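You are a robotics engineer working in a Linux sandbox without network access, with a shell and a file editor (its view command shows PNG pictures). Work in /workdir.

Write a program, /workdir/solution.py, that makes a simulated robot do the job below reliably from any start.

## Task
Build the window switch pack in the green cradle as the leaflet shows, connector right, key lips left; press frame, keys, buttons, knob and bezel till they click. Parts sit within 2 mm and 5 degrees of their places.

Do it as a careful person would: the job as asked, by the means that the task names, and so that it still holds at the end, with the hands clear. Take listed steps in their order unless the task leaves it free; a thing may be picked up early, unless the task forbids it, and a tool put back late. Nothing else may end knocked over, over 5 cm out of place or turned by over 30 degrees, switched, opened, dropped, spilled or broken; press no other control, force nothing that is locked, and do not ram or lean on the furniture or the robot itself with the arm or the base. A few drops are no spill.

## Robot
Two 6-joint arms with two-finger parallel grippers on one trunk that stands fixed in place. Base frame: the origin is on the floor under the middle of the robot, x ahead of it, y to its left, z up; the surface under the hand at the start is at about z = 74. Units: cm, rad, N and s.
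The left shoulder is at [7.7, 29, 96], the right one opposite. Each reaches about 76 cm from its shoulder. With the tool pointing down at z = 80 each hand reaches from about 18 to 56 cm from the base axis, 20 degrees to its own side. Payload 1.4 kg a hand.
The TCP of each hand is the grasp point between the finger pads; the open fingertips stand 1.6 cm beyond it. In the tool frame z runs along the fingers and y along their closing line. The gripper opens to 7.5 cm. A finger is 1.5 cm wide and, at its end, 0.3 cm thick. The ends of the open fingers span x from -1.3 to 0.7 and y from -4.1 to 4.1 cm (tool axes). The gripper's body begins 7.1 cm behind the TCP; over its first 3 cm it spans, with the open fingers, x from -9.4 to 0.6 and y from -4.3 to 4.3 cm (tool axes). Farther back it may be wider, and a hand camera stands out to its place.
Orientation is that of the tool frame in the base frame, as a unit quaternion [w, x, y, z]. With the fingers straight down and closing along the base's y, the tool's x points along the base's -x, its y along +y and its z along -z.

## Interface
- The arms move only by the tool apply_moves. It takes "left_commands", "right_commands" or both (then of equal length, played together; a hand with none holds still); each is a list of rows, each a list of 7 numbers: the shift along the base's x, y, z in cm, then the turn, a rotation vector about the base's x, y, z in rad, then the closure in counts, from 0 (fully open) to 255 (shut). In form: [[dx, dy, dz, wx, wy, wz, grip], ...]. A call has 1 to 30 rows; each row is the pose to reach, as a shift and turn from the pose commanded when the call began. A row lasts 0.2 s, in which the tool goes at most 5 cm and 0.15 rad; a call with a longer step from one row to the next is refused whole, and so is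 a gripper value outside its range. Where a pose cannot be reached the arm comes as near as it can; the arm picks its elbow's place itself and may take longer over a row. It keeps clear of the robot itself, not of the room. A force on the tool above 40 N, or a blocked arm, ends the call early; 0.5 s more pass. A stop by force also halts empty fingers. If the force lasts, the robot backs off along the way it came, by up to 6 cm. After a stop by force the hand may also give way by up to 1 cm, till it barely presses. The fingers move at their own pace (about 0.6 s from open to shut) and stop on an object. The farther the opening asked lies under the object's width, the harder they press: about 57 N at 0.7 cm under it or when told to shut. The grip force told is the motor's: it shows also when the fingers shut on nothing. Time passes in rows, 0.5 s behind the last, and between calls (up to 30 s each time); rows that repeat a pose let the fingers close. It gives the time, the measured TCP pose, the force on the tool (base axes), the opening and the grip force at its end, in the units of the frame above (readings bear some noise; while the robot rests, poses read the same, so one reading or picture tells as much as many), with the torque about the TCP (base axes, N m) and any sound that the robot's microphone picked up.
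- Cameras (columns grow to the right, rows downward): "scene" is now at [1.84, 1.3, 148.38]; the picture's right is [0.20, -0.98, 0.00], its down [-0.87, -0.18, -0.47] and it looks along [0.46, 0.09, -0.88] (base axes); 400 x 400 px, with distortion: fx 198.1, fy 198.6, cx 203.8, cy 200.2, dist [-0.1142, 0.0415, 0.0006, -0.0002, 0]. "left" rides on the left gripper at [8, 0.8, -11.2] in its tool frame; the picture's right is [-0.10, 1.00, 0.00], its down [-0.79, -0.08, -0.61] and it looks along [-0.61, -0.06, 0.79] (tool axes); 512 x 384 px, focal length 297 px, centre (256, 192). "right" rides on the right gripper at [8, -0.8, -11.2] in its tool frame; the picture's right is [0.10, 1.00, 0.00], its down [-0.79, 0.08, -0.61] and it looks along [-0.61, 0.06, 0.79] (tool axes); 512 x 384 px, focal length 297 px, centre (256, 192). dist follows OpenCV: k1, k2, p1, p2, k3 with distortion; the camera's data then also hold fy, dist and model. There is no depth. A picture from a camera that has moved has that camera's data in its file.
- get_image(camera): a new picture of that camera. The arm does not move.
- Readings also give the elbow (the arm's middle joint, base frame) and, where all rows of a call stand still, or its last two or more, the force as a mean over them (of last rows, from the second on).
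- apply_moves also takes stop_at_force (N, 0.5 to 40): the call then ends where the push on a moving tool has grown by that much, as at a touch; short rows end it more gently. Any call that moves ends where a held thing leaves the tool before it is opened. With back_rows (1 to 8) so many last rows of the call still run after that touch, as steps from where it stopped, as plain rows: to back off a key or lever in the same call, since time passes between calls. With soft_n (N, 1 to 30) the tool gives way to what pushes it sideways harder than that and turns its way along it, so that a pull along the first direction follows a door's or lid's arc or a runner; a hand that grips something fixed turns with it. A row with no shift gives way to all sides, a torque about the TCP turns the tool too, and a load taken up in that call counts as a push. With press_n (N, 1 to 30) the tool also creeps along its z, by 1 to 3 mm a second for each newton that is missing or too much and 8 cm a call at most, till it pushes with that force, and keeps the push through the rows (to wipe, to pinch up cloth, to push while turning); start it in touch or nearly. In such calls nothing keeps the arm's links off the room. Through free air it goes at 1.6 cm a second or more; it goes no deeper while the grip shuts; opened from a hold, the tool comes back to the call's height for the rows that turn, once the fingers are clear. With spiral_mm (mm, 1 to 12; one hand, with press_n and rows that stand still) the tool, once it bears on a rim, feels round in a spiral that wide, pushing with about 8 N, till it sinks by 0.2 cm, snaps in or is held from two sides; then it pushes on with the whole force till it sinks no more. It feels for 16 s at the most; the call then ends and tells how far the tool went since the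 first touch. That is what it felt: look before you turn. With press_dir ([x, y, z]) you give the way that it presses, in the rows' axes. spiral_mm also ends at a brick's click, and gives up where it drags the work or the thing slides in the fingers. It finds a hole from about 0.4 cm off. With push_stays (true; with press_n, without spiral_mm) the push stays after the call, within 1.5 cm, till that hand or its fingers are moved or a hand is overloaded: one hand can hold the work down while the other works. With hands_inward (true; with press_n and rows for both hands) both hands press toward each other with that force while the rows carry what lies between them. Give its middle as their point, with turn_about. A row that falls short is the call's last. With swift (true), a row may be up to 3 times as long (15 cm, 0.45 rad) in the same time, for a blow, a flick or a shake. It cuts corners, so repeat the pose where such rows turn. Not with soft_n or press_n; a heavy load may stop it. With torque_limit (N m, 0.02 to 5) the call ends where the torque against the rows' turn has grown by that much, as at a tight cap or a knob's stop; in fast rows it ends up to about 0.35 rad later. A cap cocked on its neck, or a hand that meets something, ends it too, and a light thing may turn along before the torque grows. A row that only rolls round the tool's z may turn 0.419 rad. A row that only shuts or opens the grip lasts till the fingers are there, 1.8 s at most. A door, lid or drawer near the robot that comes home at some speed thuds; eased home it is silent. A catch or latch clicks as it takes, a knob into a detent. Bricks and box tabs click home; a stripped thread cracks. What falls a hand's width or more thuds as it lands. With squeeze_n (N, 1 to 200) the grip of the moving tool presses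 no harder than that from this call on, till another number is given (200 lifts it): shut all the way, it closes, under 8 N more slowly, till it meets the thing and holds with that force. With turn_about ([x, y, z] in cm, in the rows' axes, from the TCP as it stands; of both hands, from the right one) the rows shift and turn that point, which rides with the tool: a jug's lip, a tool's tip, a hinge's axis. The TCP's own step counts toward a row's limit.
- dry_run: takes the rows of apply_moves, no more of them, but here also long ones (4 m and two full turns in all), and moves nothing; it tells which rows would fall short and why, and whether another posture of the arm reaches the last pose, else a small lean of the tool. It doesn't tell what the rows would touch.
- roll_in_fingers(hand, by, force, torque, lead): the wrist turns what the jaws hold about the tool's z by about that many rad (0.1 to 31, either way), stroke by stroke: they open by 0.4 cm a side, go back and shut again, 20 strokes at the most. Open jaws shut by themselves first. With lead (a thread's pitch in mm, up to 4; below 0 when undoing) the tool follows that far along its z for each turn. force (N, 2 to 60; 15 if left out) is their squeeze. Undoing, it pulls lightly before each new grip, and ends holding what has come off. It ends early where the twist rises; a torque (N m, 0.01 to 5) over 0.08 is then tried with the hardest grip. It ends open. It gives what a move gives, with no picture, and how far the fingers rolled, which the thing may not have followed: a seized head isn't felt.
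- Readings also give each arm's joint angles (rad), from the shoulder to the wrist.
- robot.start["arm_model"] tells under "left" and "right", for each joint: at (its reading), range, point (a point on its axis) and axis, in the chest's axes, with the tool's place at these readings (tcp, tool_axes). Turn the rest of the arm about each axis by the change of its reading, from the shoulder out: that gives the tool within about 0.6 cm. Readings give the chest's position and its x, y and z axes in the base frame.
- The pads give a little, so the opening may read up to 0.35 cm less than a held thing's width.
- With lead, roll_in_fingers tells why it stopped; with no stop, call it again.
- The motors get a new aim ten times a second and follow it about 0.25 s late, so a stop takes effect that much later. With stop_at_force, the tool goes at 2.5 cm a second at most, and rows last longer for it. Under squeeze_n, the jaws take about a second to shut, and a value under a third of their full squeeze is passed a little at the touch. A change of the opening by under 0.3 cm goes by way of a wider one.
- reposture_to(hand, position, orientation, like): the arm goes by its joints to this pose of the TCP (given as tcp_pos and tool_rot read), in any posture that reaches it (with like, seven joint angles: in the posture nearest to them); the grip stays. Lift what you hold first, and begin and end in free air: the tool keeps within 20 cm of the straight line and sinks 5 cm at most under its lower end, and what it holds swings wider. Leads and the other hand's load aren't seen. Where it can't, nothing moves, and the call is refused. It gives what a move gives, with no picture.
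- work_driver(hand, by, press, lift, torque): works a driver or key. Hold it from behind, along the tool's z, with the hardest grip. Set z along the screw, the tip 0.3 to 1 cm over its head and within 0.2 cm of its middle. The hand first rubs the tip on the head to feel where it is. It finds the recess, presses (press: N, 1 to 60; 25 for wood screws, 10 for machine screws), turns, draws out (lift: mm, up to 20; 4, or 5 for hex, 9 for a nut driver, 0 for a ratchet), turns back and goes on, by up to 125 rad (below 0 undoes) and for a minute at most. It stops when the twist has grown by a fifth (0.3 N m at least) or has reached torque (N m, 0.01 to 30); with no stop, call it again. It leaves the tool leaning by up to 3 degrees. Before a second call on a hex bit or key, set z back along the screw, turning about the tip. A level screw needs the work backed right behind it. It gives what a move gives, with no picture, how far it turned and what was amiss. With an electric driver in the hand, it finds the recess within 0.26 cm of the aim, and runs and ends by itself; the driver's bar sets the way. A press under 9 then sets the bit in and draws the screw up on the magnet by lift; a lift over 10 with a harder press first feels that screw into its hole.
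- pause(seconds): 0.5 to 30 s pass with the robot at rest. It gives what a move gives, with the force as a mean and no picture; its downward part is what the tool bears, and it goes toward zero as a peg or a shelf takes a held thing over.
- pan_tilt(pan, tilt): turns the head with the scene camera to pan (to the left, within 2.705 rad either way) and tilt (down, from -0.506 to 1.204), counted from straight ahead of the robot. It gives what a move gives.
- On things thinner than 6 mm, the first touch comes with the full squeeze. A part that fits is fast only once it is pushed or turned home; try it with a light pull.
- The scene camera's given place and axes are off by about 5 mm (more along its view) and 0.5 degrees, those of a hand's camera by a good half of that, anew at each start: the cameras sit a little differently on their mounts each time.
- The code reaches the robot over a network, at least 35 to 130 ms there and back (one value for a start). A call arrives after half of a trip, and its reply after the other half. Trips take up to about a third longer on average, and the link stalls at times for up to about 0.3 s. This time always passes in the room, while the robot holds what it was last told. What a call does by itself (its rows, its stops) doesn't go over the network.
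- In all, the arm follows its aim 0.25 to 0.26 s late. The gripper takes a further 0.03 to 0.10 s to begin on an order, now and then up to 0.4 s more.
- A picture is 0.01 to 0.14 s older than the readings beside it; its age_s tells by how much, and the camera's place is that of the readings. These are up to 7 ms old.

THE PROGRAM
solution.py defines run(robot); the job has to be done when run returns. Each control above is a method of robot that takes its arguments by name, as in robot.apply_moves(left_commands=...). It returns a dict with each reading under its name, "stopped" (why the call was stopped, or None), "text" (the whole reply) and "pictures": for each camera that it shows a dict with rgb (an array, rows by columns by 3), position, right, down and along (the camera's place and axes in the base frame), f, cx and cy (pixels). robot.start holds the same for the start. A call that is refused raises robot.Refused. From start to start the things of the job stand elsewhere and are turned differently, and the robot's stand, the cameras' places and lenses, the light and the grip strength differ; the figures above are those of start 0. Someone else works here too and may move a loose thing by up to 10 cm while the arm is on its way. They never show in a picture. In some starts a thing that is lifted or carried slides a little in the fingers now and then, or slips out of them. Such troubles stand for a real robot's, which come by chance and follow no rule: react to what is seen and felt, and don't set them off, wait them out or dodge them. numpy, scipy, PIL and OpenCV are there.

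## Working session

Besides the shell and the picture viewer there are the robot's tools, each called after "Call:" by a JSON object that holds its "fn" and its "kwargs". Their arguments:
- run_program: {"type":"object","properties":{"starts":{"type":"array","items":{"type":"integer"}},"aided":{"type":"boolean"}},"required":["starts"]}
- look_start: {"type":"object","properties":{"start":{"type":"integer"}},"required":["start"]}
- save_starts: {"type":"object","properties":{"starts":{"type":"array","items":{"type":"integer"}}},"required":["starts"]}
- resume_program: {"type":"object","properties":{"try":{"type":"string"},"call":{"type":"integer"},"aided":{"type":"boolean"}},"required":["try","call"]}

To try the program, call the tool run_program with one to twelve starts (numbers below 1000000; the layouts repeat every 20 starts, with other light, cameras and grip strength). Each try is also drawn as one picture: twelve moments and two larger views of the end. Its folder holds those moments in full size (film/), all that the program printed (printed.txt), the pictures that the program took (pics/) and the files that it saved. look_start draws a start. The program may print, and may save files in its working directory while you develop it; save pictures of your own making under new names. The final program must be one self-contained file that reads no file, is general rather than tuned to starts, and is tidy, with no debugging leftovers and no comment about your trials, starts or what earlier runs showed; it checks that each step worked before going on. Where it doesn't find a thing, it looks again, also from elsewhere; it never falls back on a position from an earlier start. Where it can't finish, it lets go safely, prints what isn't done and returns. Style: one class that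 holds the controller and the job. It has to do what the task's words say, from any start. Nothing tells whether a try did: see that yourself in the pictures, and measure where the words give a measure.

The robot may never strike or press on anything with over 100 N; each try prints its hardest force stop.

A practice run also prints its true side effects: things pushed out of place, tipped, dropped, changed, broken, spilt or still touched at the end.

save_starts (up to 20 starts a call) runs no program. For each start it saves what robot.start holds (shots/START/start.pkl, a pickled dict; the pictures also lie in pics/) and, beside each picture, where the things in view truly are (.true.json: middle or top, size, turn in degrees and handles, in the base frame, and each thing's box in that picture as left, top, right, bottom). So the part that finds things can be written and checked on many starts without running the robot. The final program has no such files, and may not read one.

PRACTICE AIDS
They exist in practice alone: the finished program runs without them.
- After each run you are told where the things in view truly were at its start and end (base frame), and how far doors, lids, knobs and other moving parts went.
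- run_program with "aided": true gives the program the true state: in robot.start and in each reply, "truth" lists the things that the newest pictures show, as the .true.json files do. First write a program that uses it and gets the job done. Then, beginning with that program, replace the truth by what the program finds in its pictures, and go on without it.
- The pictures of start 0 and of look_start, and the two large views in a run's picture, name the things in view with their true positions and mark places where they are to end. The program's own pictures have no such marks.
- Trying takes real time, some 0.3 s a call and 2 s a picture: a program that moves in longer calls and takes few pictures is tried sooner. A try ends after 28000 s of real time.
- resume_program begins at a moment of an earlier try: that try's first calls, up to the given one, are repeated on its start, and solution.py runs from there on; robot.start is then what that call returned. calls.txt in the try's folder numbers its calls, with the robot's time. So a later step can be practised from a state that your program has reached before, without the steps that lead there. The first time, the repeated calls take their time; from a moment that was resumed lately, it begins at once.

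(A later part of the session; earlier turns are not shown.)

```bash
cd /workdir/dev; cat src/c_vis.py src/d_find.py
```

```text
# ------------------------------------------------------------------------------------- fitting shapes to pictures

def project(view, points, camera=None):
    """Pixels and depths of points given in the base frame."""
    camera = world(view) if camera is None else camera
    local = (points - camera[:3, 3]) @ camera[:3, :3]
    return local[..., :2] / np.maximum(local[..., 2:], 0.1) * view.focal + view.centre, local[..., 2]


def rays(view, pixels):
    flat = (np.asarray(pixels) - view.centre) / view.focal
    return np.concatenate([flat, np.ones_like(flat[..., :1])], -1) @ world(view)[:3, :3].T


def on_plane(view, pixels, height):
    origin, way = world(view)[:3, 3], rays(view, pixels)
    return origin + way * (height - origin[2]) / np.minimum(way[..., 2:], -1e-3)


def sample(image, pixels):
    grid = np.asarray(pixels, np.float32).reshape(len(pixels), -1, 2)
    values = cv2.remap(image, grid, None, cv2.INTER_LINEAR, borderMode=cv2.BORDER_REPLICATE)
    return values.reshape(pixels.shape[:-1] + image.shape[2:])


def cast(view, things, pixels):
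    """What the pixels should show: depth, colour and the index of the thing (-1 for the mat)."""
    camera, ways = world(view), rays(view, pixels)
    depth, owner = np.full(len(pixels), 1e3), np.full(len(pixels), -1)
    colour = np.tile(np.float32(MAT), (len(pixels), 1))
    u, v = pixels[:, 0].copy(), pixels[:, 1].copy()
    first, last = pixels.min(0), pixels.max(0)
    for index, thing in enumerate(things):
        place = world(thing)
        seen_from = inverse(place) @ camera
        box, ahead = project(view, box_corners(thing.shape), seen_from)
        if ahead.max() < 1 or (box.min(0) > last).any() or (box.max(0) < first).any():
            continue
        for part in thing.shape.solids:
            outline = project(view, part.corners, seen_from)[0]
            (u0, v0), (u1, v1) = outline.min(0), outline.max(0)
            near = np.flatnonzero((u >= u0) & (u <= u1) & (v >= v0) & (v <= v1))
            if not len(near):
                continue
            normals = part.normals @ place[:3, :3].T
            slope = normals @ ways[near].T + 1e-12
            reach = (part.levels - part.normals @ seen_from[:3, 3])[:, None] / slope
            entries = np.where(slope < 0, reach, 0)
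            entry = entries.max(0)
            hit = (entry > 0) & (entry < np.where(slope > 0, reach, 1e3).min(0)) & (entry < depth[near])
            shade = 0.58 + 0.42 * np.maximum(normals[entries[:, hit].argmax(0), 2], -0.4)
            near = near[hit]
            depth[near], owner[near], colour[near] = entry[hit], index, shade[:, None] * part.colour
    return depth, colour, owner


GLARE = 0.1  # pixels by which a bright face looks larger than it is
ACROSS = np.arange(-3.25, 3.3, 0.5)
WINDOW = np.arange(-4, 4.1, 0.5)
SPREAD = np.exp(-0.5 * ((WINDOW[:, None] - ACROSS[1:] + 0.25) / 1.1) ** 2).astype(np.float32) * 0.181


def probes(view, thing, scene, most=260):
    """The visible pieces of a thing's edges, each with the run of colour that is expected across it."""
    place = world(thing)
    mids, spans = thing.shape.mids, thing.shape.spans
    pixel, depth = project(view, moved(place, mids))
    along = project(view, moved(place, mids + spans / 2))[0] - project(view, moved(place, mids - spans / 2))[0]
    normal = unit(along[:, ::-1] * (1, -1))
    keep = np.flatnonzero((depth > 2) & (norm(along) > 1.2) & (sample(view.usable, pixel) > 0.99))
    things = [thing] + [other for other in scene if other is not thing]
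    if len(keep):
        sides = pixel[keep, None] + normal[keep, None] * np.array([-0.1, 0.1])[:, None]
        far, colour, _ = cast(view, things, sides.reshape(-1, 2))
        in_front = np.abs(far.reshape(-1, 2).min(1) - depth[keep]) < 0.006 * depth[keep]
        keep = keep[in_front & (norm(colour[::2] - colour[1::2]) > 22)]
    if not len(keep):
        return None
    keep = keep[np.linspace(0, len(keep) - 1, min(most, len(keep))).astype(int)]
    line = pixel[keep, None] + normal[keep, None] * ACROSS[:, None]
    far, colour, owner = (a.reshape(len(keep), len(ACROSS), *a.shape[1:]) for a in cast(view, things, line.reshape(-1, 2)))
    steps = np.diff(colour, axis=1)
    foreign = np.where(far[:, 1:] < far[:, :-1], owner[:, 1:], owner[:, :-1]) != 0
    foreign[:, len(ACROSS) // 2 - 1] = False
    jump = steps[:, len(ACROSS) // 2 - 1]
    template = SPREAD @ steps
    strength = np.sqrt((template ** 2).sum((1, 2))) + 1e-3
    return Record(view=view, thing=thing, index=keep, points=mids[keep], pixel=pixel[keep], normal=normal[keep],
                  along=along[keep], jump=jump, template=template / strength[:, None, None], strength=strength,
                  crowding=(norm(steps) * foreign).sum(1) / (norm(jump) + 1))


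def match(probe, reach):
    """Looks for each piece of edge within reach pixels across it; notes where it lies and how well it agrees."""
    shifts = np.arange(-reach - 0.5, reach + 0.6, 0.5)
    across = np.arange(len(shifts) + len(WINDOW) + 5) * 0.5 + shifts[0] + WINDOW[0] - 1.5
    grid = (probe.pixel[:, None, None] + probe.normal[:, None, None] * across[:, None]
            + probe.along[:, None, None] * np.linspace(-0.32, 0.32, 5)[:, None, None])
    run = sample(probe.view.image, grid).mean(1)
    slope = ndimage.gaussian_filter1d(run, 1.2, axis=1, order=1, mode="nearest")[:, 3:-3]
    likeness = np.einsum("nsck,nkc->ns", sliding_window_view(slope, len(WINDOW), axis=1), probe.template)
    support = norm(probe.template)
    support = np.minimum(1, 5 * support / (support.max(1, keepdims=True) + 1e-9))
    energy = np.einsum("nsk,nk->ns", sliding_window_view((slope ** 2).sum(2), len(WINDOW), axis=1), support)
    score = likeness / np.sqrt(energy + (0.15 * probe.strength[:, None]) ** 2 + 6)
    peak = (likeness[:, 1:-1] >= likeness[:, :-2]) & (likeness[:, 1:-1] > likeness[:, 2:])
    score = np.where(peak, np.clip(score[:, 1:-1], 0, 1), 0)
    best = (score * (1 - 0.25 * (shifts[1:-1] / reach) ** 2)).argmax(1)
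    rows = np.arange(len(best))
    before, top, after = (likeness[rows, best + k] for k in range(3))
    probe.shift = shifts[best + 1] + np.clip(0.25 * (after - before) / np.maximum(2 * top - before - after, 1e-6), -0.25, 0.25)
    probe.shift += GLARE * np.tanh(probe.jump.mean(1) / 40)
    probe.score = score[rows, best]
    probe.target = probe.pixel + probe.normal * probe.shift[:, None]
    variance = 0.25 ** 2 + (3.0 / np.maximum(top, 0.1)) ** 2 + (0.8 * probe.crowding) ** 2 + (1 / norm(probe.along)) ** 2
    probe.weight = np.clip((probe.score - 0.4) / 0.35, 0, 1) / variance
    return probe


def slide(probe, reach):
    """Looks for all pieces of edge together, shifted by up to reach pixels in any direction."""
    view = probe.view
    if not hasattr(view, "slopes"):
        soft = cv2.GaussianBlur(view.image, (0, 0), 1.3)
        view.slopes = np.concatenate([cv2.Sobel(soft, -1, 1, 0), cv2.Sobel(soft, -1, 0, 1)], 2) / 8
        view.slopes *= (view.usable / np.sqrt((view.slopes ** 2).sum(2) + 30))[..., None]
    reach = int(reach)
    padded = np.pad(view.slopes, ((reach, reach), (reach, reach), (0, 0)))
    wanted = (probe.normal[:, :, None] * unit(probe.jump)[:, None]).reshape(-1, 6).astype(np.float32)
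    total = np.zeros((2 * reach + 1,) * 2)
    for (u, v), direction in zip(np.round(probe.pixel).astype(int), wanted):
        total += np.maximum(padded[v:v + 2 * reach + 1, u:u + 2 * reach + 1] @ direction, 0) ** 2
    rows, columns = np.mgrid[-reach:reach + 1, -reach:reach + 1]
    best = (total * (1 - 0.1 * (rows ** 2 + columns ** 2) / reach ** 2)).argmax()
    probe.target = probe.pixel + (columns.flat[best], rows.flat[best])
    probe.weight = np.full(len(wanted), 5 / len(wanted))
    return probe


def adjust(measured, free, tolerance):
    """Moves the free nodes so that the edges fall where they were found. Returns the information gained."""
    size = 6 * len(free)
    stiffness = np.concatenate([1 / np.square(item.sigma) for item in free])
    for scale in (4, 2, 1, 1):
        information, pull = np.zeros((size, size)), np.zeros(size)
        for probe in measured:
            camera, points = world(probe.view), moved(world(probe.thing), probe.points)
            pixel, depth = project(probe.view, points)
            miss = ((probe.target - pixel) * probe.normal).sum(1)
            slope = np.c_[probe.normal * probe.view.focal, -((pixel - probe.view.centre) * probe.normal).sum(1)]
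            slope = slope / depth[:, None] @ camera[:3, :3].T
            jacobian = np.zeros((len(miss), size))
            for k, item in enumerate(free):
                sign = among(item, lineage(probe.thing)) - among(item, lineage(probe.view))
                if sign:
                    place = world(item)
                    jacobian[:, 6 * k:6 * k + 3] = sign * slope @ place[:3, :3]
                    jacobian[:, 6 * k + 3:6 * k + 6] = sign * np.cross(points - place[:3, 3], slope) @ place[:3, :3]
            weight = probe.weight / (1 + (miss / (tolerance * scale)) ** 2) ** 2
            information += jacobian.T @ (jacobian * weight[:, None])
            pull += jacobian.T @ (miss * weight)
        drift = np.concatenate([offset(item.prior, item.local) for item in free])
        step = np.linalg.solve(information + np.diag(stiffness), pull - stiffness * drift)
        for item, change in zip(free, step.reshape(-1, 6)):
            item.local = item.local @ pose(change[:3], change[3:])
    return information


def fit(pairs, free, scene, reaches=(4, 2, 1.5)):
    """Fits the free nodes to the pictures. pairs lists (view, thing); a reach over 6 pixels is searched as a whole.

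    The result tells for each pair the share of its edges that were found, and how many there are in view.
    """
    result = Record(share=np.zeros(len(pairs)), count=np.zeros(len(pairs)), information=np.zeros((6 * len(free),) * 2))
    for reach in reaches:
        found = [probes(view, thing, scene) for view, thing in pairs]
        measured = [(slide if reach > 6 else match)(probe, reach) for probe in found if probe]
        if measured and free:
            result.information = adjust(measured, free, 50 if reach > 6 else 0.3 + 0.4 * reach)
    result.found = found
    for k, probe in enumerate(found):
        if probe:
            miss = ((probe.target - project(probe.view, moved(world(probe.thing), probe.points))[0]) * probe.normal).sum(1)
            probe.miss = miss
            worth = np.minimum(norm(probe.jump), 90) * np.minimum(norm(probe.along), 5)
            result.share[k] = np.average(np.clip((probe.score - 0.3) / 0.35, 0, 1) * np.exp(-(miss / 1.1) ** 4), weights=worth + 1e-6)
            result.count[k] = len(miss)
    return result


# ---------------------------------------------------------------------------------------------- finding the parts

def mat_coloured(image):
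    red, green, blue = (image[..., k] for k in range(3))
    return (blue > 1.45 * red + 5) & (green > red + 0.45 * (blue - red)) & (green < red + 0.88 * (blue - red))


def picture_view(picture, gains=None):
    """A picture as a node at the camera's given place, with its colours scaled so that the mat looks as it should."""
    image = picture["rgb"].astype(np.float32)
    centre = np.array([picture["cx"], picture["cy"]]) - 0.5
    usable = np.zeros(image.shape[:2], np.float32)
    usable[5:-5, 5:-5] = 1
    if picture.get("dist") is not None:
        lens = np.array([[picture["f"], 0, centre[0]], [0, picture["fy"], centre[1]], [0, 0, 1]])
        ideal = np.array([[picture["f"], 0, centre[0]], [0, picture["f"], centre[1]], [0, 0, 1]])
        image = cv2.undistort(image, lens, np.array(picture["dist"], float), None, ideal)
    small = cv2.resize(image, None, fx=0.25, fy=0.25, interpolation=cv2.INTER_AREA)
    mat = small[mat_coloured(small) & (small[..., 2] > 70)]
    if len(mat) > 150:
        low, high = np.percentile(mat[:, 2], (45, 90))
        gains = np.float32(MAT) / mat[(mat[:, 2] >= low) & (mat[:, 2] <= high)].mean(0)
        gains[0] = np.clip(np.sqrt(gains[0] * gains[1]), 0.9 * gains[1], 1.1 * gains[1])
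    elif gains is None:
        gains = np.ones(3, np.float32)
    axes = squared_up(np.array([picture["right"], picture["down"], picture["along"]]).T)
    return node(pose(picture["position"], axes), image=image * gains, soft=cv2.GaussianBlur(image * gains, (0, 0), 0.7),
                gains=gains, focal=picture["f"], centre=centre, usable=usable)


def silhouettes(view, things, grow=0):
    mask = np.zeros(view.image.shape[:2], np.uint8)
    for thing in things:
        seen_from = inverse(world(thing)) @ world(view)
        for part in thing.shape.solids:
            pixels, depth = project(view, part.corners, seen_from)
            if depth.min() > 0.5:
                cv2.fillConvexPoly(mask, cv2.convexHull(np.round(pixels).astype(np.int32)), 1)
    return cv2.dilate(mask, np.ones((2 * grow + 1,) * 2, np.uint8)) > 0


def shadowed(view, centres, radii):
    """The pixels that spheres cover."""
    rows, columns = view.image.shape[:2]
    ways = unit(rays(view, np.stack(np.meshgrid(np.arange(1.5, columns, 4), np.arange(1.5, rows, 4)), -1)))
    sights = centres - world(view)[:3, 3]
    covered = (ways @ sights.T > np.sqrt(np.maximum(norm(sights) ** 2 - radii ** 2, 0))).any(2)
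    return np.kron(covered, np.ones((4, 4), bool))



def tones(colours):
    """Sorts colours into classes that light and shade do not change: mat, orange, red, green, blue, light, dark."""
    red, green, blue = (colours[..., k] for k in range(3))
    hue = np.argmax([mat_coloured(colours) & (blue > 62),
                     (red > 1.35 * blue + 10) & (red > 1.15 * green) & (green - blue > 0.2 * (red - blue)),
                     (red > 1.3 * green + 10) & (red > 1.2 * blue),
                     (green > 1.2 * red + 8) & (green > 1.1 * blue),
                     (blue > 1.25 * green + 12) & (blue > 1.45 * red + 5) & (blue > 62),
                     np.ones(red.shape, bool)], 0)
    result = np.eye(6, 7, dtype=np.float32)[hue]
    result[..., 6] = result[..., 5] * np.clip((155 - colours.mean(-1)) / 85, 0, 1)
    result[..., 5] -= result[..., 6]
    return result


def agreement(seen, usable, doubt, models, weights):
    """For each shift of each model over the seen tones: the weighted sum of how well they agree, less the doubt."""
    image = np.concatenate([seen, (1 - doubt - (seen ** 2).sum(-1) / 2)[..., None], seen[..., :1] ** 0], -1) * usable[..., None]
    kernel = np.concatenate([models, models[..., :1] ** 0, -(models ** 2).sum(-1, keepdims=True) / 2], -1) * weights[..., None]
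    size = [fft.next_fast_len(n, True) for n in image.shape[-3:-1]]
    spectra = [fft.rfft2(np.moveaxis(layers, -1, -3).astype(np.float32), size) for layers in (image, kernel)]
    sums = fft.irfft2(np.einsum("...kij,...kij->...ij", spectra[0], spectra[1].conj()), size)
    return sums[..., :image.shape[-3] - kernel.shape[-3] + 1, :image.shape[-2] - kernel.shape[-2] + 1]


@functools.cache
def top_view(kind, step):
    """The tones of a shape from above, the same both ways round, and their weights; a strip of mat counts a little."""
    half = np.ceil((np.maximum(SHAPES[kind].high, -SHAPES[kind].low)[:2] + 0.8) / step).astype(int)
    columns, rows = np.meshgrid(*(np.arange(-3 * n - 1, 3 * n + 2) for n in half))
    view = node(pose((0, 0, 300), (np.pi, 0, 0)), focal=900 / step, centre=np.zeros(2))
    colour = cast(view, [node(np.eye(4), shape=SHAPES[kind])], np.c_[columns.ravel(), -rows.ravel()])[1]
    model = tones(colour).reshape(2 * half[1] + 1, 3, -1, 3, 7).mean((1, 3))
    model = (model + model[::-1, ::-1]) / 2
    weights = model @ (0.5, 1, 1, 3, 1, 1, 1)
    return model, weights / weights.sum()


def flat_candidates(view, kinds, centre, radius, hidden, most=3, step=0.5):
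    """Likely places and headings of large flat things, from the picture laid flat on the table."""
    line = np.arange(-radius, radius + step, step)
    grid = np.stack([*np.meshgrid(line, line), np.zeros((len(line),) * 2)], -1)
    sheets = [pose((*centre[:2], TABLE + 1.2), (0, 0, yaw)) for yaw in np.radians(np.arange(0, 180, 7.5))]
    source = cv2.GaussianBlur(np.dstack([tones(view.soft), view.usable * ~hidden]), (0, 0), view.focal / 250)
    projections = (project(view, moved(sheet, grid)) for sheet in sheets)
    flat = np.array([sample(source, pixels) * (depth > 1)[..., None] for pixels, depth in projections])
    found = []
    for kind in kinds:
        model, weights = top_view(kind, step)
        scores = agreement(flat[..., :7], flat[..., 7], 0.55, model, weights)
        peaks = np.argwhere((scores == ndimage.maximum_filter(scores, (3, 9, 17))) & (scores > 0.05))
        places = []
        for k, row, column in peaks[np.argsort(-scores[tuple(peaks.T)])]:
            place = sheets[k] @ pose(grid[row + len(model) // 2, column + model.shape[1] // 2])
            if len(places) < most and all(norm(place[:2, 3] - other[:2, 3]) > 3.5 for other in places):
                places.append(place)
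        found += [(kind, place) for place in places]
    return found


def surroundings(view, bench, hidden):
    """The mat's extent in the bench's frame, and the leaflet and the walls as things to keep clear of."""
    across, away = np.arange(-60, 60, 0.5), np.arange(-40, 64, 0.5)
    grid = np.stack([*np.meshgrid(across, away), np.zeros((len(away), len(across)))], -1)
    pixels = project(view, moved(world(bench), grid))[0]
    colours = sample(view.soft * (view.usable * ~hidden)[..., None], pixels)
    mat = ndimage.binary_opening(mat_coloured(colours) & (colours[..., 2] > 70), np.ones((3, 3)))
    labels = ndimage.label(ndimage.binary_dilation(mat, iterations=4))[0]
    mat &= labels == np.bincount(labels[mat]).argmax()
    low, high = np.percentile(grid[mat][:, :2], (0.3, 99.7), axis=0)
    walls = [block(high[0] + 1, high[0] + 30, -90, 90, -1, 90, MAT), block(-90, 90, high[1] + 6, high[1] + 30, -1, 90, MAT)]
    things = [node(np.eye(4), bench, shape_of([wall], 50)) for wall in walls]

    paper = (colours.min(-1) > 95) & (colours[..., 0] > 0.85 * colours[..., 2]) & (grid[..., 1] > 8)
    beyond = ndimage.uniform_filter1d(paper * 1.0, 30, axis=0, origin=-15)
    foot = paper & ~np.roll(paper, 1, 0) & np.roll(mat, 3, 0) & (beyond > 0.3)
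    x, y = grid[foot & (grid[..., 1] < high[1] - 3)][:, :2].T
    lines = [(slope, level) for slope in np.arange(-0.3, 0.3, 0.015) for level in np.arange(40, 8, -0.25)]
    slope, level = max(lines, key=lambda line: np.exp(-((y - line[0] * x - line[1]) / 0.6) ** 2).sum())
    rows, columns = np.searchsorted(away, level + slope * across) + np.arange(1, 5)[:, None], np.arange(len(across))
    strip = (paper[rows, columns].any(0) * 1.0 - mat[rows[-1], columns]) * (across > low[0]) * (across < high[0])
    middle = across[np.convolve(strip, np.ones(84), "same").argmax()]
    stand = pose((middle, level + slope * middle, 0), (0, 0, np.arctan(slope))) @ pose(turn=(-0.5, 0, 0))
    return np.array([low, high]), [node(stand, bench, SHAPES["leaflet"])] + things


def resting(kind, turn, middle):
    """Pose of a part that is turned so and lies on a surface, with its middle over the given point of it."""
    corners = box_corners(SHAPES[kind]) @ turn.T
    return pose(np.array(middle) - (*corners.mean(0)[:2], corners[:, 2].min()), turn)


def leeway(local, shift, turn, rise=0.012, lean=0.004):
    """Sigma, in a thing's own axes, for a thing that may shift and turn on the surface that it lies on."""
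    upright = np.abs(local[2, :3]) > 0.7
    return np.r_[np.where(upright, rise, shift), np.where(upright, turn, lean)]


def surprises(view, scene):
    """For each pixel, how far (0 to 1) its tone is from what the known things and the mat would show there."""
    rows, columns = view.image.shape[:2]
    pixels = np.stack(np.meshgrid(np.arange(0.5, columns, 2), np.arange(0.5, rows, 2)), -1)
    expected = tones(cast(view, scene, pixels.reshape(-1, 2))[1]).reshape(rows // 2, -1, 7).repeat(2, 0).repeat(2, 1)
    seen = tones(view.soft)
    misses = [((seen - np.roll(expected, shift, (0, 1))) ** 2).sum(2) / 2 for shift in itertools.product((-2, 0, 2), repeat=2)]
    return np.min(misses, 0) * (1 - seen[..., 0]) * view.usable


def colour_patches(view, surprise):
    """Unexplained patches of the picture in the colours of small parts: the kinds each may be, its pixel, its radius."""
    seen, patches = tones(view.soft), []
    kinds_by_tone = [["pusher"], ["red button"], ["green button"], ["blue button"], ["silver key", "black key", "knob"]]
    for kinds, tone in zip(kinds_by_tone, [*cv2.split(seen[..., 1:5]), seen[..., 5] + seen[..., 6]]):
        mask = cv2.morphologyEx((tone * surprise > 0.3).astype(np.uint8), cv2.MORPH_CLOSE, np.ones((3, 3)))
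        thickness = cv2.GaussianBlur(cv2.distanceTransform(mask, cv2.DIST_L2, 3), (0, 0), 1)
        for _ in range(40):
            radius, pixel = cv2.minMaxLoc(thickness)[1::2]
            if radius < 1.6:
                break
            patches.append((kinds, np.array(pixel, float), radius))
            cv2.circle(thickness, pixel, int(1.9 * radius + 2), 0, -1)
    return patches


def colour_fits(view, surprise, things, middle, slack=0):
    """For each of some guesses at one spot: how much more of the picture it explains than the known scene (cm2), the
    share of its pixels that have the right tone, and the level shift, of up to slack mm across the sight, that is best.
    """
    camera = world(view)
    sight = middle - camera[:3, 3]
    right = unit(np.cross(camera[:3, 1], sight))
    lens = node(pose(camera[:3, 3], np.array([right, np.cross(unit(sight), right), unit(sight)]).T),
                focal=10 * norm(sight), centre=np.zeros(2))
    half = int(5 * max(norm(thing.shape.high - thing.shape.low) for thing in things)) + 2
    line = np.arange(-half - slack, half + slack + 1.0)
    grid = np.stack(np.meshgrid(line, line), -1)
    pixels = project(view, camera[:3, 3] + rays(lens, grid))[0]
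    seen, usable = tones(sample(view.soft, pixels)), sample(view.usable, pixels)
    casts = [cast(lens, [thing], grid[slack:len(line) - slack, slack:len(line) - slack].reshape(-1, 2)) for thing in things]
    inside = np.array([owner == 0 for _, _, owner in casts], np.float32).reshape(len(things), 2 * half + 1, -1)
    models = tones(np.array([colour for _, colour, _ in casts])).reshape(*inside.shape, 7)
    results = []
    for gains, model, mask in zip(agreement(seen, usable, 0.8 - 0.6 * sample(surprise, pixels), models, inside), models, inside):
        row, column = np.unravel_index(gains.argmax(), gains.shape)
        window = np.s_[row:row + len(mask), column:column + len(mask)]
        right_tone = np.average(1 - ((seen[window] - model) ** 2).sum(2) / 2, weights=mask * usable[window] + 1e-9)
        way = rays(lens, np.array([column - slack, row - slack], float))
        results.append((gains[row, column] / 100, right_tone, way * sight[2] / way[2] - sight))
    return results
```

```bash
cd /workdir/dev; cat src/e_kin.py src/e_lgrip.py src/f_move.py
```

```text
# ------------------------------------------------------------------------------------------------------ kinematics

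TURNING = [0, 1, 3, 4, 5, 6]
STRETCHED = np.array([0, 0, np.pi / 2, 0, np.pi / 2, 0])
STIFFNESS = np.array([8000.0, 8000, 8000, 1000, 1000, 1000])  # N cm per rad
FRICTION = np.array([50, 65, 70, 9, 9, 10.5])  # N cm, without load
BACKLASH = np.array([2.9, 1.2, 0.4, 0.9, 1.1, 1.1]) / 1000
FLEX = np.array([0, 0.5, 0, 7, 4, 0]) / 1000  # rad per N m, unseen by the motors


def chain(links, joints):
    """Pose of the tool, and a point and the axis of each joint."""
    place, points, axes = np.eye(4), np.empty((6, 3)), np.empty((6, 3))
    for k, (point, axis, angle) in enumerate(zip(links.points, links.axes, joints - links.at)):
        points[k], axes[k] = moved(place, point), place[:3, :3] @ axis
        turn = rotation(axis * angle)
        place = place @ pose(point - turn @ point, turn)
    return place @ links.tool, points, axes


def jacobian(links, joints, point):
    _, points, axes = chain(links, joints)
    return np.vstack([np.cross(axes, point - points).T, axes.T])


def arm_links(model, chest):
    """The arm's description, with the lengths that its closed inverse needs."""
    links = Record(at=np.array(model["at"])[TURNING], points=np.array(model["point"])[TURNING] + chest,
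                   axes=unit(np.array(model["axis"])[TURNING]), limits=np.array(model["range"])[TURNING],
                   tool=pose(np.array(model["tcp"]) + chest, squared_up(np.array(model["tool_axes"]).T)))
    tool, points, axes = chain(links, STRETCHED)
    forearm = points[3] - points[2]
    links.base = np.array([*points[0, :2], points[1, 2]])
    links.signs = np.sign([axes[0, 2], axes[4, 2], axes[5, 0]])
    links.shoulder, links.upper = points[1, 0] - points[0, 0], points[2, 2] - points[1, 2]
    links.fore, links.crook = norm(forearm), np.arctan2(forearm[2], forearm[0])
    links.wrist = points[4, 0] - points[3, 0]
    links.pivot = moved(inverse(tool), (points[4, 0], points[3, 1], points[3, 2]))
    return links


def solve_joints(links, tools):
    """Joint angles for one tool pose or many, and how far (rad) they stay from the limits; negative if out of reach."""
    pivot = tools[..., :3, :3] @ links.pivot + tools[..., :3, 3] - links.base
    azimuth = np.arctan2(pivot[..., 1], pivot[..., 0])
    cos, sin = np.cos(azimuth)[..., None], np.sin(azimuth)[..., None]
    outward, sideways = cos * tools[..., 0, :3] + sin * tools[..., 1, :3], cos * tools[..., 1, :3] - sin * tools[..., 0, :3]
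    dip = np.arctan2(-tools[..., 2, 2], outward[..., 2])
    hinge = np.sin(dip)[..., None] * outward + np.cos(dip)[..., None] * tools[..., 2, :3]
    ahead = norm(pivot[..., :2]) - links.shoulder - links.wrist * np.cos(dip)
    above = pivot[..., 2] + links.wrist * np.sin(dip)
    stretch = (ahead ** 2 + above ** 2 - links.upper ** 2 - links.fore ** 2) / (2 * links.upper * links.fore)
    bend = np.arccos(np.clip(stretch, -1, 1))
    lean = np.arctan2(ahead, above) - np.arctan2(links.fore * np.sin(bend), links.upper + links.fore * np.cos(bend))
    joints = np.stack([links.signs[0] * azimuth, lean, bend + links.crook, dip + np.pi / 2 - lean - bend - links.crook,
                       np.pi / 2 + links.signs[1] * np.arcsin(np.clip(sideways[..., 2], -1, 1)),
                       links.signs[2] * np.arctan2(hinge[..., 1], -hinge[..., 0])], -1)
    slack = np.minimum(joints - links.limits[:, 0], links.limits[:, 1] - joints).min(-1)
    return joints, np.minimum(slack, bend - 0.2 - np.maximum(stretch - 1, 0))


def weight_torques(links, joints):
    """Rough torque (N m) that the arm's own weight puts on each joint."""
    tool, points, axes = chain(links, joints)
    torques = np.zeros(6)
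    for carriers, mass, centre in ((2, 1.3, points[2]), (3, 0.9, points[3]), (4, 0.5, moved(tool, links.pivot)),
                                   (6, 0.8, moved(tool, (-4, 0, -10)))):
        lever = centre - points[:carriers]
        torques[:carriers] += 0.0981 * mass * (axes[:carriers, 1] * lever[:, 0] - axes[:carriers, 0] * lever[:, 1])
    return torques


def tool_turn(yaw, pitch):
    """Fingers down, the camera looking along yaw, then the fingertips swung forward by pitch."""
    ahead, side = (np.stack([np.cos(angle), np.sin(angle), 0 * angle], -1) for angle in (yaw, yaw + np.pi / 2))
    cos, sin, up = np.cos(pitch)[..., None], np.sin(pitch)[..., None], np.array([0, 0, 1])
    return np.stack([-cos * ahead - sin * up, side, sin * ahead - cos * up], -1)



def arm_spheres(links, tools, joints):
    """Centres and radii of spheres that cover the arm and its hand."""
    azimuth, lean, dip = links.signs[0] * joints[..., 0], joints[..., 1:2], joints[..., 1:4].sum(-1, keepdims=True) - np.pi / 2
    outward, up = np.stack([np.cos(azimuth), np.sin(azimuth), 0 * azimuth], -1), np.array([0, 0, 1])
    elbow = links.base + (links.shoulder + links.upper * np.sin(lean)) * outward + links.upper * np.cos(lean) * up
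    wrist = carried(tools, links.pivot[None])[..., 0, :] - links.wrist * (np.cos(dip) * outward - np.sin(dip) * up)
    forearm = elbow[..., None, :] + np.linspace(0, 1, 6)[:, None] * (wrist - elbow)[..., None, :]
    return np.concatenate([carried(tools, HAND_SPHERES[:, :3]), forearm], -2), np.r_[HAND_SPHERES[:, 3], [5.0] * 6]


def finger_points(gap):
    """Points on the outside of both fingers and on the lowest edges of the palm and the camera, in the tool frame."""
    return np.vstack([(FINGER_SKIN + (0, gap / 2, 0)) * (1, side, 1) for side in BOTH] + [KNUCKLES])


def distance_to(things, points):
    """Distance from each point to the nearest of the things, never too large; negative inside."""
    nearest = np.full(points.shape[:-1], 99.0)
    for thing in things:
        low, high, local = thing.shape.low, thing.shape.high, moved(inverse(world(thing)), points)
        beyond = np.abs(local - (low + high) / 2) - (high - low) / 2
        distance = np.array(norm(np.maximum(beyond, 0)) + np.minimum(beyond.max(-1), 0))
        near = distance < 1.5
        if near.any():
            to_solids = [(local[near] @ part.normals.T - part.levels).max(-1) for part in thing.shape.solids]
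            distance[near] = np.maximum(distance[near], np.min(to_solids, 0))
        nearest = np.minimum(nearest, distance)
    return nearest


def eased(length):
    """Fractions of a way in steps of at most 1 / length, with a gentle start and end."""
    speeds = np.r_[0.5, np.ones(int(max(length - 0.35, 0))), 0.6, 0.25] if length > 0.4 else np.array([0.7, 0.3])
    return np.cumsum(speeds) / speeds.sum()


def line_between(start, end, step):
    change = offset(start, end)
    return np.array([start @ pose(change[:3] * part, change[3:] * part)
                     for part in eased(max(norm(change[:3]) / step, norm(change[3:]) / 0.12))])


# ----------------------------------------------------------------------------------------------------------- grips

@functools.cache
def grips_on(kind):
    """The ways to hold a part: tool poses in its frame, widths, costs, and whether it can be built in so."""
    grips = []
    for rank, (places, facings, width, top, bites) in enumerate(HANDLES[kind.split()[-1]]):
        for x, facing, bite, pitch in itertools.product(places, np.radians(facings), bites, np.radians(np.arange(-30, 51, 5))):
            turn = tool_turn(facing, pitch)
            tip = turn @ (0.3 * np.clip(pitch / 0.45, -1, 1), 0, FINGER_END - 0.15)
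            lowest = FINGER_END * np.cos(pitch) + FINGER_HALF * abs(np.sin(pitch))
            cost = (bites[0] - bite) * (2 + 12 * abs(pitch)) + 0.04 * abs(x) + 0.8 * (rank > 1)
            grips.append((pose((x - tip[0], -tip[1], top - bite + lowest), turn), width, cost, rank == 0))
    if kind not in LONG:
        low, high = SHAPES[kind].low, SHAPES[kind].high
        for side, pitch in itertools.product([rotation((0, 0, yaw)) for yaw in np.radians(ALL_ROUND)] + [ON_SIDE, ON_SIDE.T],
                                             np.radians(np.arange(4, 360, 15))):
            turn = side @ tool_turn(0, pitch)
            room = ((high - low) / 2 - 0.1 - FINGER_HALF * np.abs(turn[:, 0])) / np.abs(turn[:, 2]).clip(0.01)
            depth = min(0.2, room[np.abs(turn[:, 2]) > 0.6].min())
            grips.append((pose((low + high) / 2 + turn[:, 2] * (depth - FINGER_END), turn), abs(turn[:, 1] @ (high - low)),
                          0.2 + 0.4 * ("key" in kind and abs(turn[1, 1]) < 0.5), False))
    return Record(**dict(zip(("tools", "widths", "costs", "final"), map(np.array, zip(*grips)))))


# --------------------------------------------------------------------------------------------------------- the job

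OPEN = 7.5
NARROW = 0.6
CRUISE = TABLE + 5.5
REGRIP = 1.2  # the cost of putting a part down and taking it anew
HAND_SIGMA = np.array([0.06, 0.06, 0.06, 0.003, 0.003, 0.003])  # how far a calibrated hand strays from its readings


class Setback(Exception):
    """A step did not work out; the job looks again and tries anew."""


class SwitchPackBuilder:
    """Drives both arms by what the cameras show, and builds the pack."""

    def __init__(self, robot):
        self.robot = robot
        self.arms = []
        for name in ("left", "right"):
            links = arm_links(robot.start["arm_model"][name], np.round(robot.start["chest position"]))
            self.arms.append(Record(name=name, links=links, opening=OPEN, held=None, adrift=True, gains=None,
                                    zero=np.zeros(6), stand_error=np.zeros(5), stand=np.eye(4), trim=np.eye(4),
                                    lead=np.zeros(6), drag=np.zeros((2, 6)), views=[]))
        self.note(robot.start)
        for arm in self.arms:
            arm.aim = chain(arm.links, arm.joints)[0]
            arm.mount = node(inverse(arm.aim) @ picture_view(robot.start["pictures"][arm.name]).local,
                             sigma=[0.25, 0.25, 0.4, 0.003, 0.003, 0.003])
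        self.bench = self.cradle = self.mat = self.doubt = self.unseen = self.bare = None
        self.room = [node(np.eye(4), shape=SHAPES["chest"])]
        self.things, self.built, self.sightings, self.failures = [], [], [], []
        self.random = np.random.default_rng(0)

    # ------------------------------------------------------------------------------------------------------ moving

    def other(self, arm):
        return self.arms[arm is self.arms[0]]

    def note(self, reply):
        """Takes in the readings. The joint angles are rounded, so they are trimmed to the finer position."""
        self.reply = reply
        for arm in self.arms:
            joints, tcp = np.array(reply[arm.name + "_joint angles"])[TURNING], np.array(reply[arm.name + "_tcp_pos"])
            lever = jacobian(arm.links, joints, tcp)[:3]
            miss = tcp - chain(arm.links, joints)[0][:3, 3]
            arm.joints = joints + lever.T @ np.linalg.solve(lever @ lever.T + 100 * np.eye(3), miss)
            arm.gap = reply[arm.name + "_finger_gap"]

    def tool(self, arm):
        """Where the hand truly is, as far as is known."""
        joints = arm.joints + arm.zero + FLEX * weight_torques(arm.links, arm.joints) - BACKLASH * arm.lead
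        return arm.stand @ chain(arm.links, joints)[0] @ arm.trim

    def readings_for(self, arm, tool):
        joints = self.reach(arm, tool @ inverse(arm.trim))[0]
        return joints - FLEX * weight_torques(arm.links, joints)

    def reach(self, arm, tools):
        """Joint angles for true tool poses, how far they stay from their limits, and the elbow's bend."""
        joints, slack = solve_joints(arm.links, inverse(arm.stand) @ tools)
        joints = joints - arm.zero
        limits = np.minimum(joints - arm.links.limits[:, 0], arm.links.limits[:, 1] - joints).min(-1)
        return joints, np.where(slack > -0.1, limits, -1), joints[..., 2] - arm.links.crook

    def friction(self, arm, joints):
        """How far each joint trails its aim."""
        return (FRICTION + 15 * np.abs(weight_torques(arm.links, joints))) / STIFFNESS

    def send(self, arm, aims, **options):
        """Sends aims for the joints, one a row, with more rows between them where a step would be too long."""
        poses, last = [], solve_joints(arm.links, arm.aim)[0]
        lowest = np.maximum(arm.links.limits[:, 0] + 0.01, np.where(np.arange(6) == 2, arm.links.crook + 0.15, -9))
        for aim in np.clip(aims, lowest, arm.links.limits[:, 1] - 0.01):
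            step = offset(chain(arm.links, last)[0], chain(arm.links, aim)[0])
            count = int(max(norm(step[:3]) / 4.7, norm(step[3:]) / 0.143)) + 1
            poses += [chain(arm.links, last + (aim - last) * (k + 1) / count)[0] for k in range(count)]
            last = aim
        for batch in np.array_split(poses, (len(poses) + 29) // 30):
            rows = [[*map(float, goal[:3, 3] - arm.aim[:3, 3]), *map(float, rotvec(goal[:3, :3] @ arm.aim[:3, :3].T)),
                     round(255 * (1 - arm.opening / OPEN))] for goal in batch]
            self.note(self.robot.apply_moves(**{arm.name + "_commands": rows}, **options))
            arm.aim = batch[-1]
            if self.reply["stopped"] or any("out of reach" in key for key in self.reply):
                arm.aim, arm.adrift = chain(arm.links, arm.joints)[0], True
                raise Setback(f"the {arm.name} arm stopped short: {self.reply['stopped']}")

    def anchor(self, arm):
        """Rows count from the last aim; this sets that aim to a known pose."""
        arm.aim, arm.adrift = chain(arm.links, arm.joints)[0], False
        turn = rotvec(arm.aim[:3, :3])
        quaternion = [np.cos(norm(turn) / 2), *unit(turn) * np.sin(norm(turn) / 2)]
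        self.note(self.robot.reposture_to(hand=arm.name, position=arm.aim[:3, 3].tolist(), orientation=[*map(float, quaternion)],
                                          like=self.reply[arm.name + "_joint angles"]))

    def follow(self, arm, tools, rest=1, **options):
        """Leads the hand through true poses; each joint is aimed ahead by what its friction holds it back."""
        aims, last, lead = [], arm.joints - BACKLASH * arm.lead, arm.lead
        for tool in tools:
            joints = self.readings_for(arm, tool)
            lead = np.clip(lead + (joints - last) / 0.002, -1, 1)
            aims.append(joints + lead * (BACKLASH + self.friction(arm, joints) + np.where(lead > 0, *arm.drag)))
            last = joints
        self.send(arm, aims + aims[-1:] * rest, **options)
        arm.lead = lead
        return last + BACKLASH * lead - arm.joints

    def glide(self, arm, target, step=0.45):
        """A slow straight move through free air. What it falls short by tunes the next ones."""
        start = arm.joints
        short = self.follow(arm, line_between(self.tool(arm), target, step))
        change = 0.15 * np.clip(short * arm.lead, -0.01, 0.01) * (np.abs(arm.joints - start) > 0.012)
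        arm.drag += [change * (arm.lead > 0), change * (arm.lead < 0)]

    def nudge(self, arm, steps):
        """Turns single joints by a few mrad with a short pulse, while friction holds the others."""
        way, friction = np.sign(steps), self.friction(arm, arm.joints)
        lead = np.where(way != 0, 0.8 * way, np.clip(arm.lead, -0.8, 0.8))
        steps = steps + BACKLASH * (lead - arm.lead)
        hold = arm.joints + lead * friction * (0.6, 0, 0, 0.25, 0.6, 0.6)
        pulse = arm.joints + way * (friction + (np.abs(steps) - (0.0008, 0, 0, 0.0027, 0.0005, 0.0003)) / 0.42)
        self.send(arm, [hold, np.where(way != 0, pulse, hold), hold + steps])
        arm.lead = lead

    def settle(self, arm, target, point, measure, tries=8):
        """Nudges the light joints until the hand is at the target; returns what is left, as a share of what is allowed.

        measure turns the shift of the point (tool frame) and the turn of the hand into such shares.
        """
        scatter, light = np.array([1.5, 0, 0, 2.5, 1.7, 1.7]) / 1000, [0, 3, 4, 5]
        choices = [list(some) for count in range(1, 5) for some in itertools.combinations(light, count)]
        for left in range(tries, -1, -1):
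            tool = self.tool(arm)
            miss = measure @ np.r_[moved(target, point) - moved(tool, point), rotvec(target[:3, :3] @ tool[:3, :3].T)]
            if norm(miss) < 1 or not left:
                break
            lever = measure @ jacobian(arm.links, arm.joints, moved(tool, point))
            best, steps = 0.95 * miss @ miss, np.zeros(6)
            for some in choices:
                part = lever[:, some]
                turns = np.clip(np.linalg.solve(part.T @ part + 600 * np.eye(len(some)), part.T @ miss), -0.018, 0.018)
                cost = norm(miss - part @ turns) ** 2 + 0.15 * ((part * scatter[some]) ** 2).sum() + 600 * turns @ turns
                if cost < best:
                    best, steps = cost, np.eye(6)[:, some] @ turns
            if not steps.any():
                break
            self.nudge(arm, steps)
        return norm(miss)

    def clearance(self, arm, tools, with_other=True):
        """How far the arm and its hand stay from the room and from the other arm, for each tool pose."""
        centres, radii = self.outline(arm, tools)
        gap = distance_to(self.room, centres) - radii
        if with_other:
            others, other_radii = self.outline(self.other(arm), self.tool(self.other(arm)))
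            gap = np.minimum(gap, (norm(centres[..., None, :] - others) - other_radii).min(-1) - radii - 3)
        return gap.min(-1)

    def outline(self, arm, tools):
        centres, radii = arm_spheres(arm.links, tools, solve_joints(arm.links, tools)[0])
        half = max(arm.opening, arm.gap) / 2
        fingers = np.array([(x, side * half, z) for side in BOTH for x, z in ((-0.3, 0.6), (-1.4, -1.8), (-2.6, -4.4))])
        return np.concatenate([centres, carried(tools, fingers)], -2), np.r_[radii, [0.9, 1.8, 2.6] * 2]

    def route(self, arm, target, height):
        """Poses from where the hand is: up to the height, across, and down to the target."""
        points = finger_points(max(arm.opening, arm.gap))
        if arm.held:
            points = np.vstack([points, moved(arm.held.local, box_corners(arm.held.shape))])

        def lifted(tool):
            return raised(tool, max(0, height - moved(tool, points)[:, 2].min()))

        start = self.tool(arm)
        first, last = lifted(start), lifted(target)
        ends = solve_joints(arm.links, np.array([first, last]))[0]
        turns = [chain(arm.links, ends[0] + (ends[1] - ends[0]) * part)[0] for part in np.linspace(0, 1, 6)]
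        length = max(norm(last[:3, 3] - first[:3, 3]) / 4.2, sum(norm(offset(a, b)[3:]) for a, b in zip(turns, turns[1:])) / 0.125)
        across = []
        for part in eased(length):
            swung = chain(arm.links, ends[0] + (ends[1] - ends[0]) * part)[0]
            straight = lifted(pose(first[:3, 3] + (last[:3, 3] - first[:3, 3]) * part, swung[:3, :3]))
            across.append(straight if solve_joints(arm.links, straight)[1] > 0.05 else lifted(swung))
        up = list(line_between(start, first, 2.5)) if first[2, 3] > start[2, 3] + 0.3 else []
        down = list(line_between(last, target, 1.5)) if last[2, 3] > target[2, 3] else []
        return up, across, down

    def travel(self, arm, target, insist=False):
        """Takes the hand to a pose through free air; the other arm makes way if need be."""
        if arm.adrift:
            start = self.tool(arm)
            if start[2, 3] < CRUISE + 1:
                self.follow(arm, line_between(start, raised(start, CRUISE + 2 - start[2, 3]), 1.5))
            self.anchor(arm)
        for last_try in (insist, True):
            routes = [self.route(arm, target, CRUISE + extra) for extra in (0, 6, 14)]
            gaps = [min(self.clearance(arm, np.array(across + down)).min(), 1) for _, across, down in routes]
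            best = np.argmax(np.array(gaps) - (0, 0.2, 0.4))
            if last_try or gaps[best] > min(self.clearance(arm, np.array(sum(routes[best][1:], [])), False).min(), 1) - 0.5:
                break
            self.withdraw(self.other(arm))
        self.follow(arm, sum(routes[best], []), 2)

    def withdraw(self, arm):
        """Folds the arm back in front of its shoulder."""
        self.travel(arm, pose(arm.links.base + (21, 0, 5), tool_turn(0, 0.1)), insist=True)

    def vantages(self, arm, point, distance, pixel, count=5000):
        """Tool poses within reach from which the hand's camera shows a point at about that distance and pixel.

        With them come the directions from the point to the camera, and a cost for straying and for a long way.
        """
        radial = point - arm.links.base
        turns = tool_turn(np.arctan2(radial[1], radial[0]) + self.random.normal(0, 1, count), self.random.uniform(-0.4, 1.4, count))
        stray = self.random.normal(0, 1, (count, 3))
        sights = unit(np.c_[pixel + stray[:, :2] * (30, 22) - (256, 192), np.full(count, 297)]) * distance * np.exp(0.18 * stray[:, 2:])
        tools = np.tile(np.eye(4), (count, 1, 1))
        tools[:, :3, :3], tools[:, :3, 3] = turns, point - np.einsum("nij,nj->ni", turns, moved(arm.mount.local, sights))
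        joints, slack, bend = self.reach(arm, tools)
        lowest = np.minimum(tools[:, 2, 3] - 2, (carried(tools, HAND_SPHERES[:, :3])[..., 2] - HAND_SPHERES[:, 3]).min(1))
        good = np.flatnonzero((slack > 0.1) & (bend > 0.45) & (lowest > CRUISE))
        good = good[self.clearance(arm, tools[good], False) > 2]
        cost = stray ** 2 @ (0.08, 0.08, 0.25) + 0.4 * np.abs(joints - arm.joints).max(1) + 0.3 * np.abs(joints[:, 5])
        return tools[good], unit(carried(tools[good], arm.mount.local[None, :3, 3])[:, 0] - point), cost[good]
```

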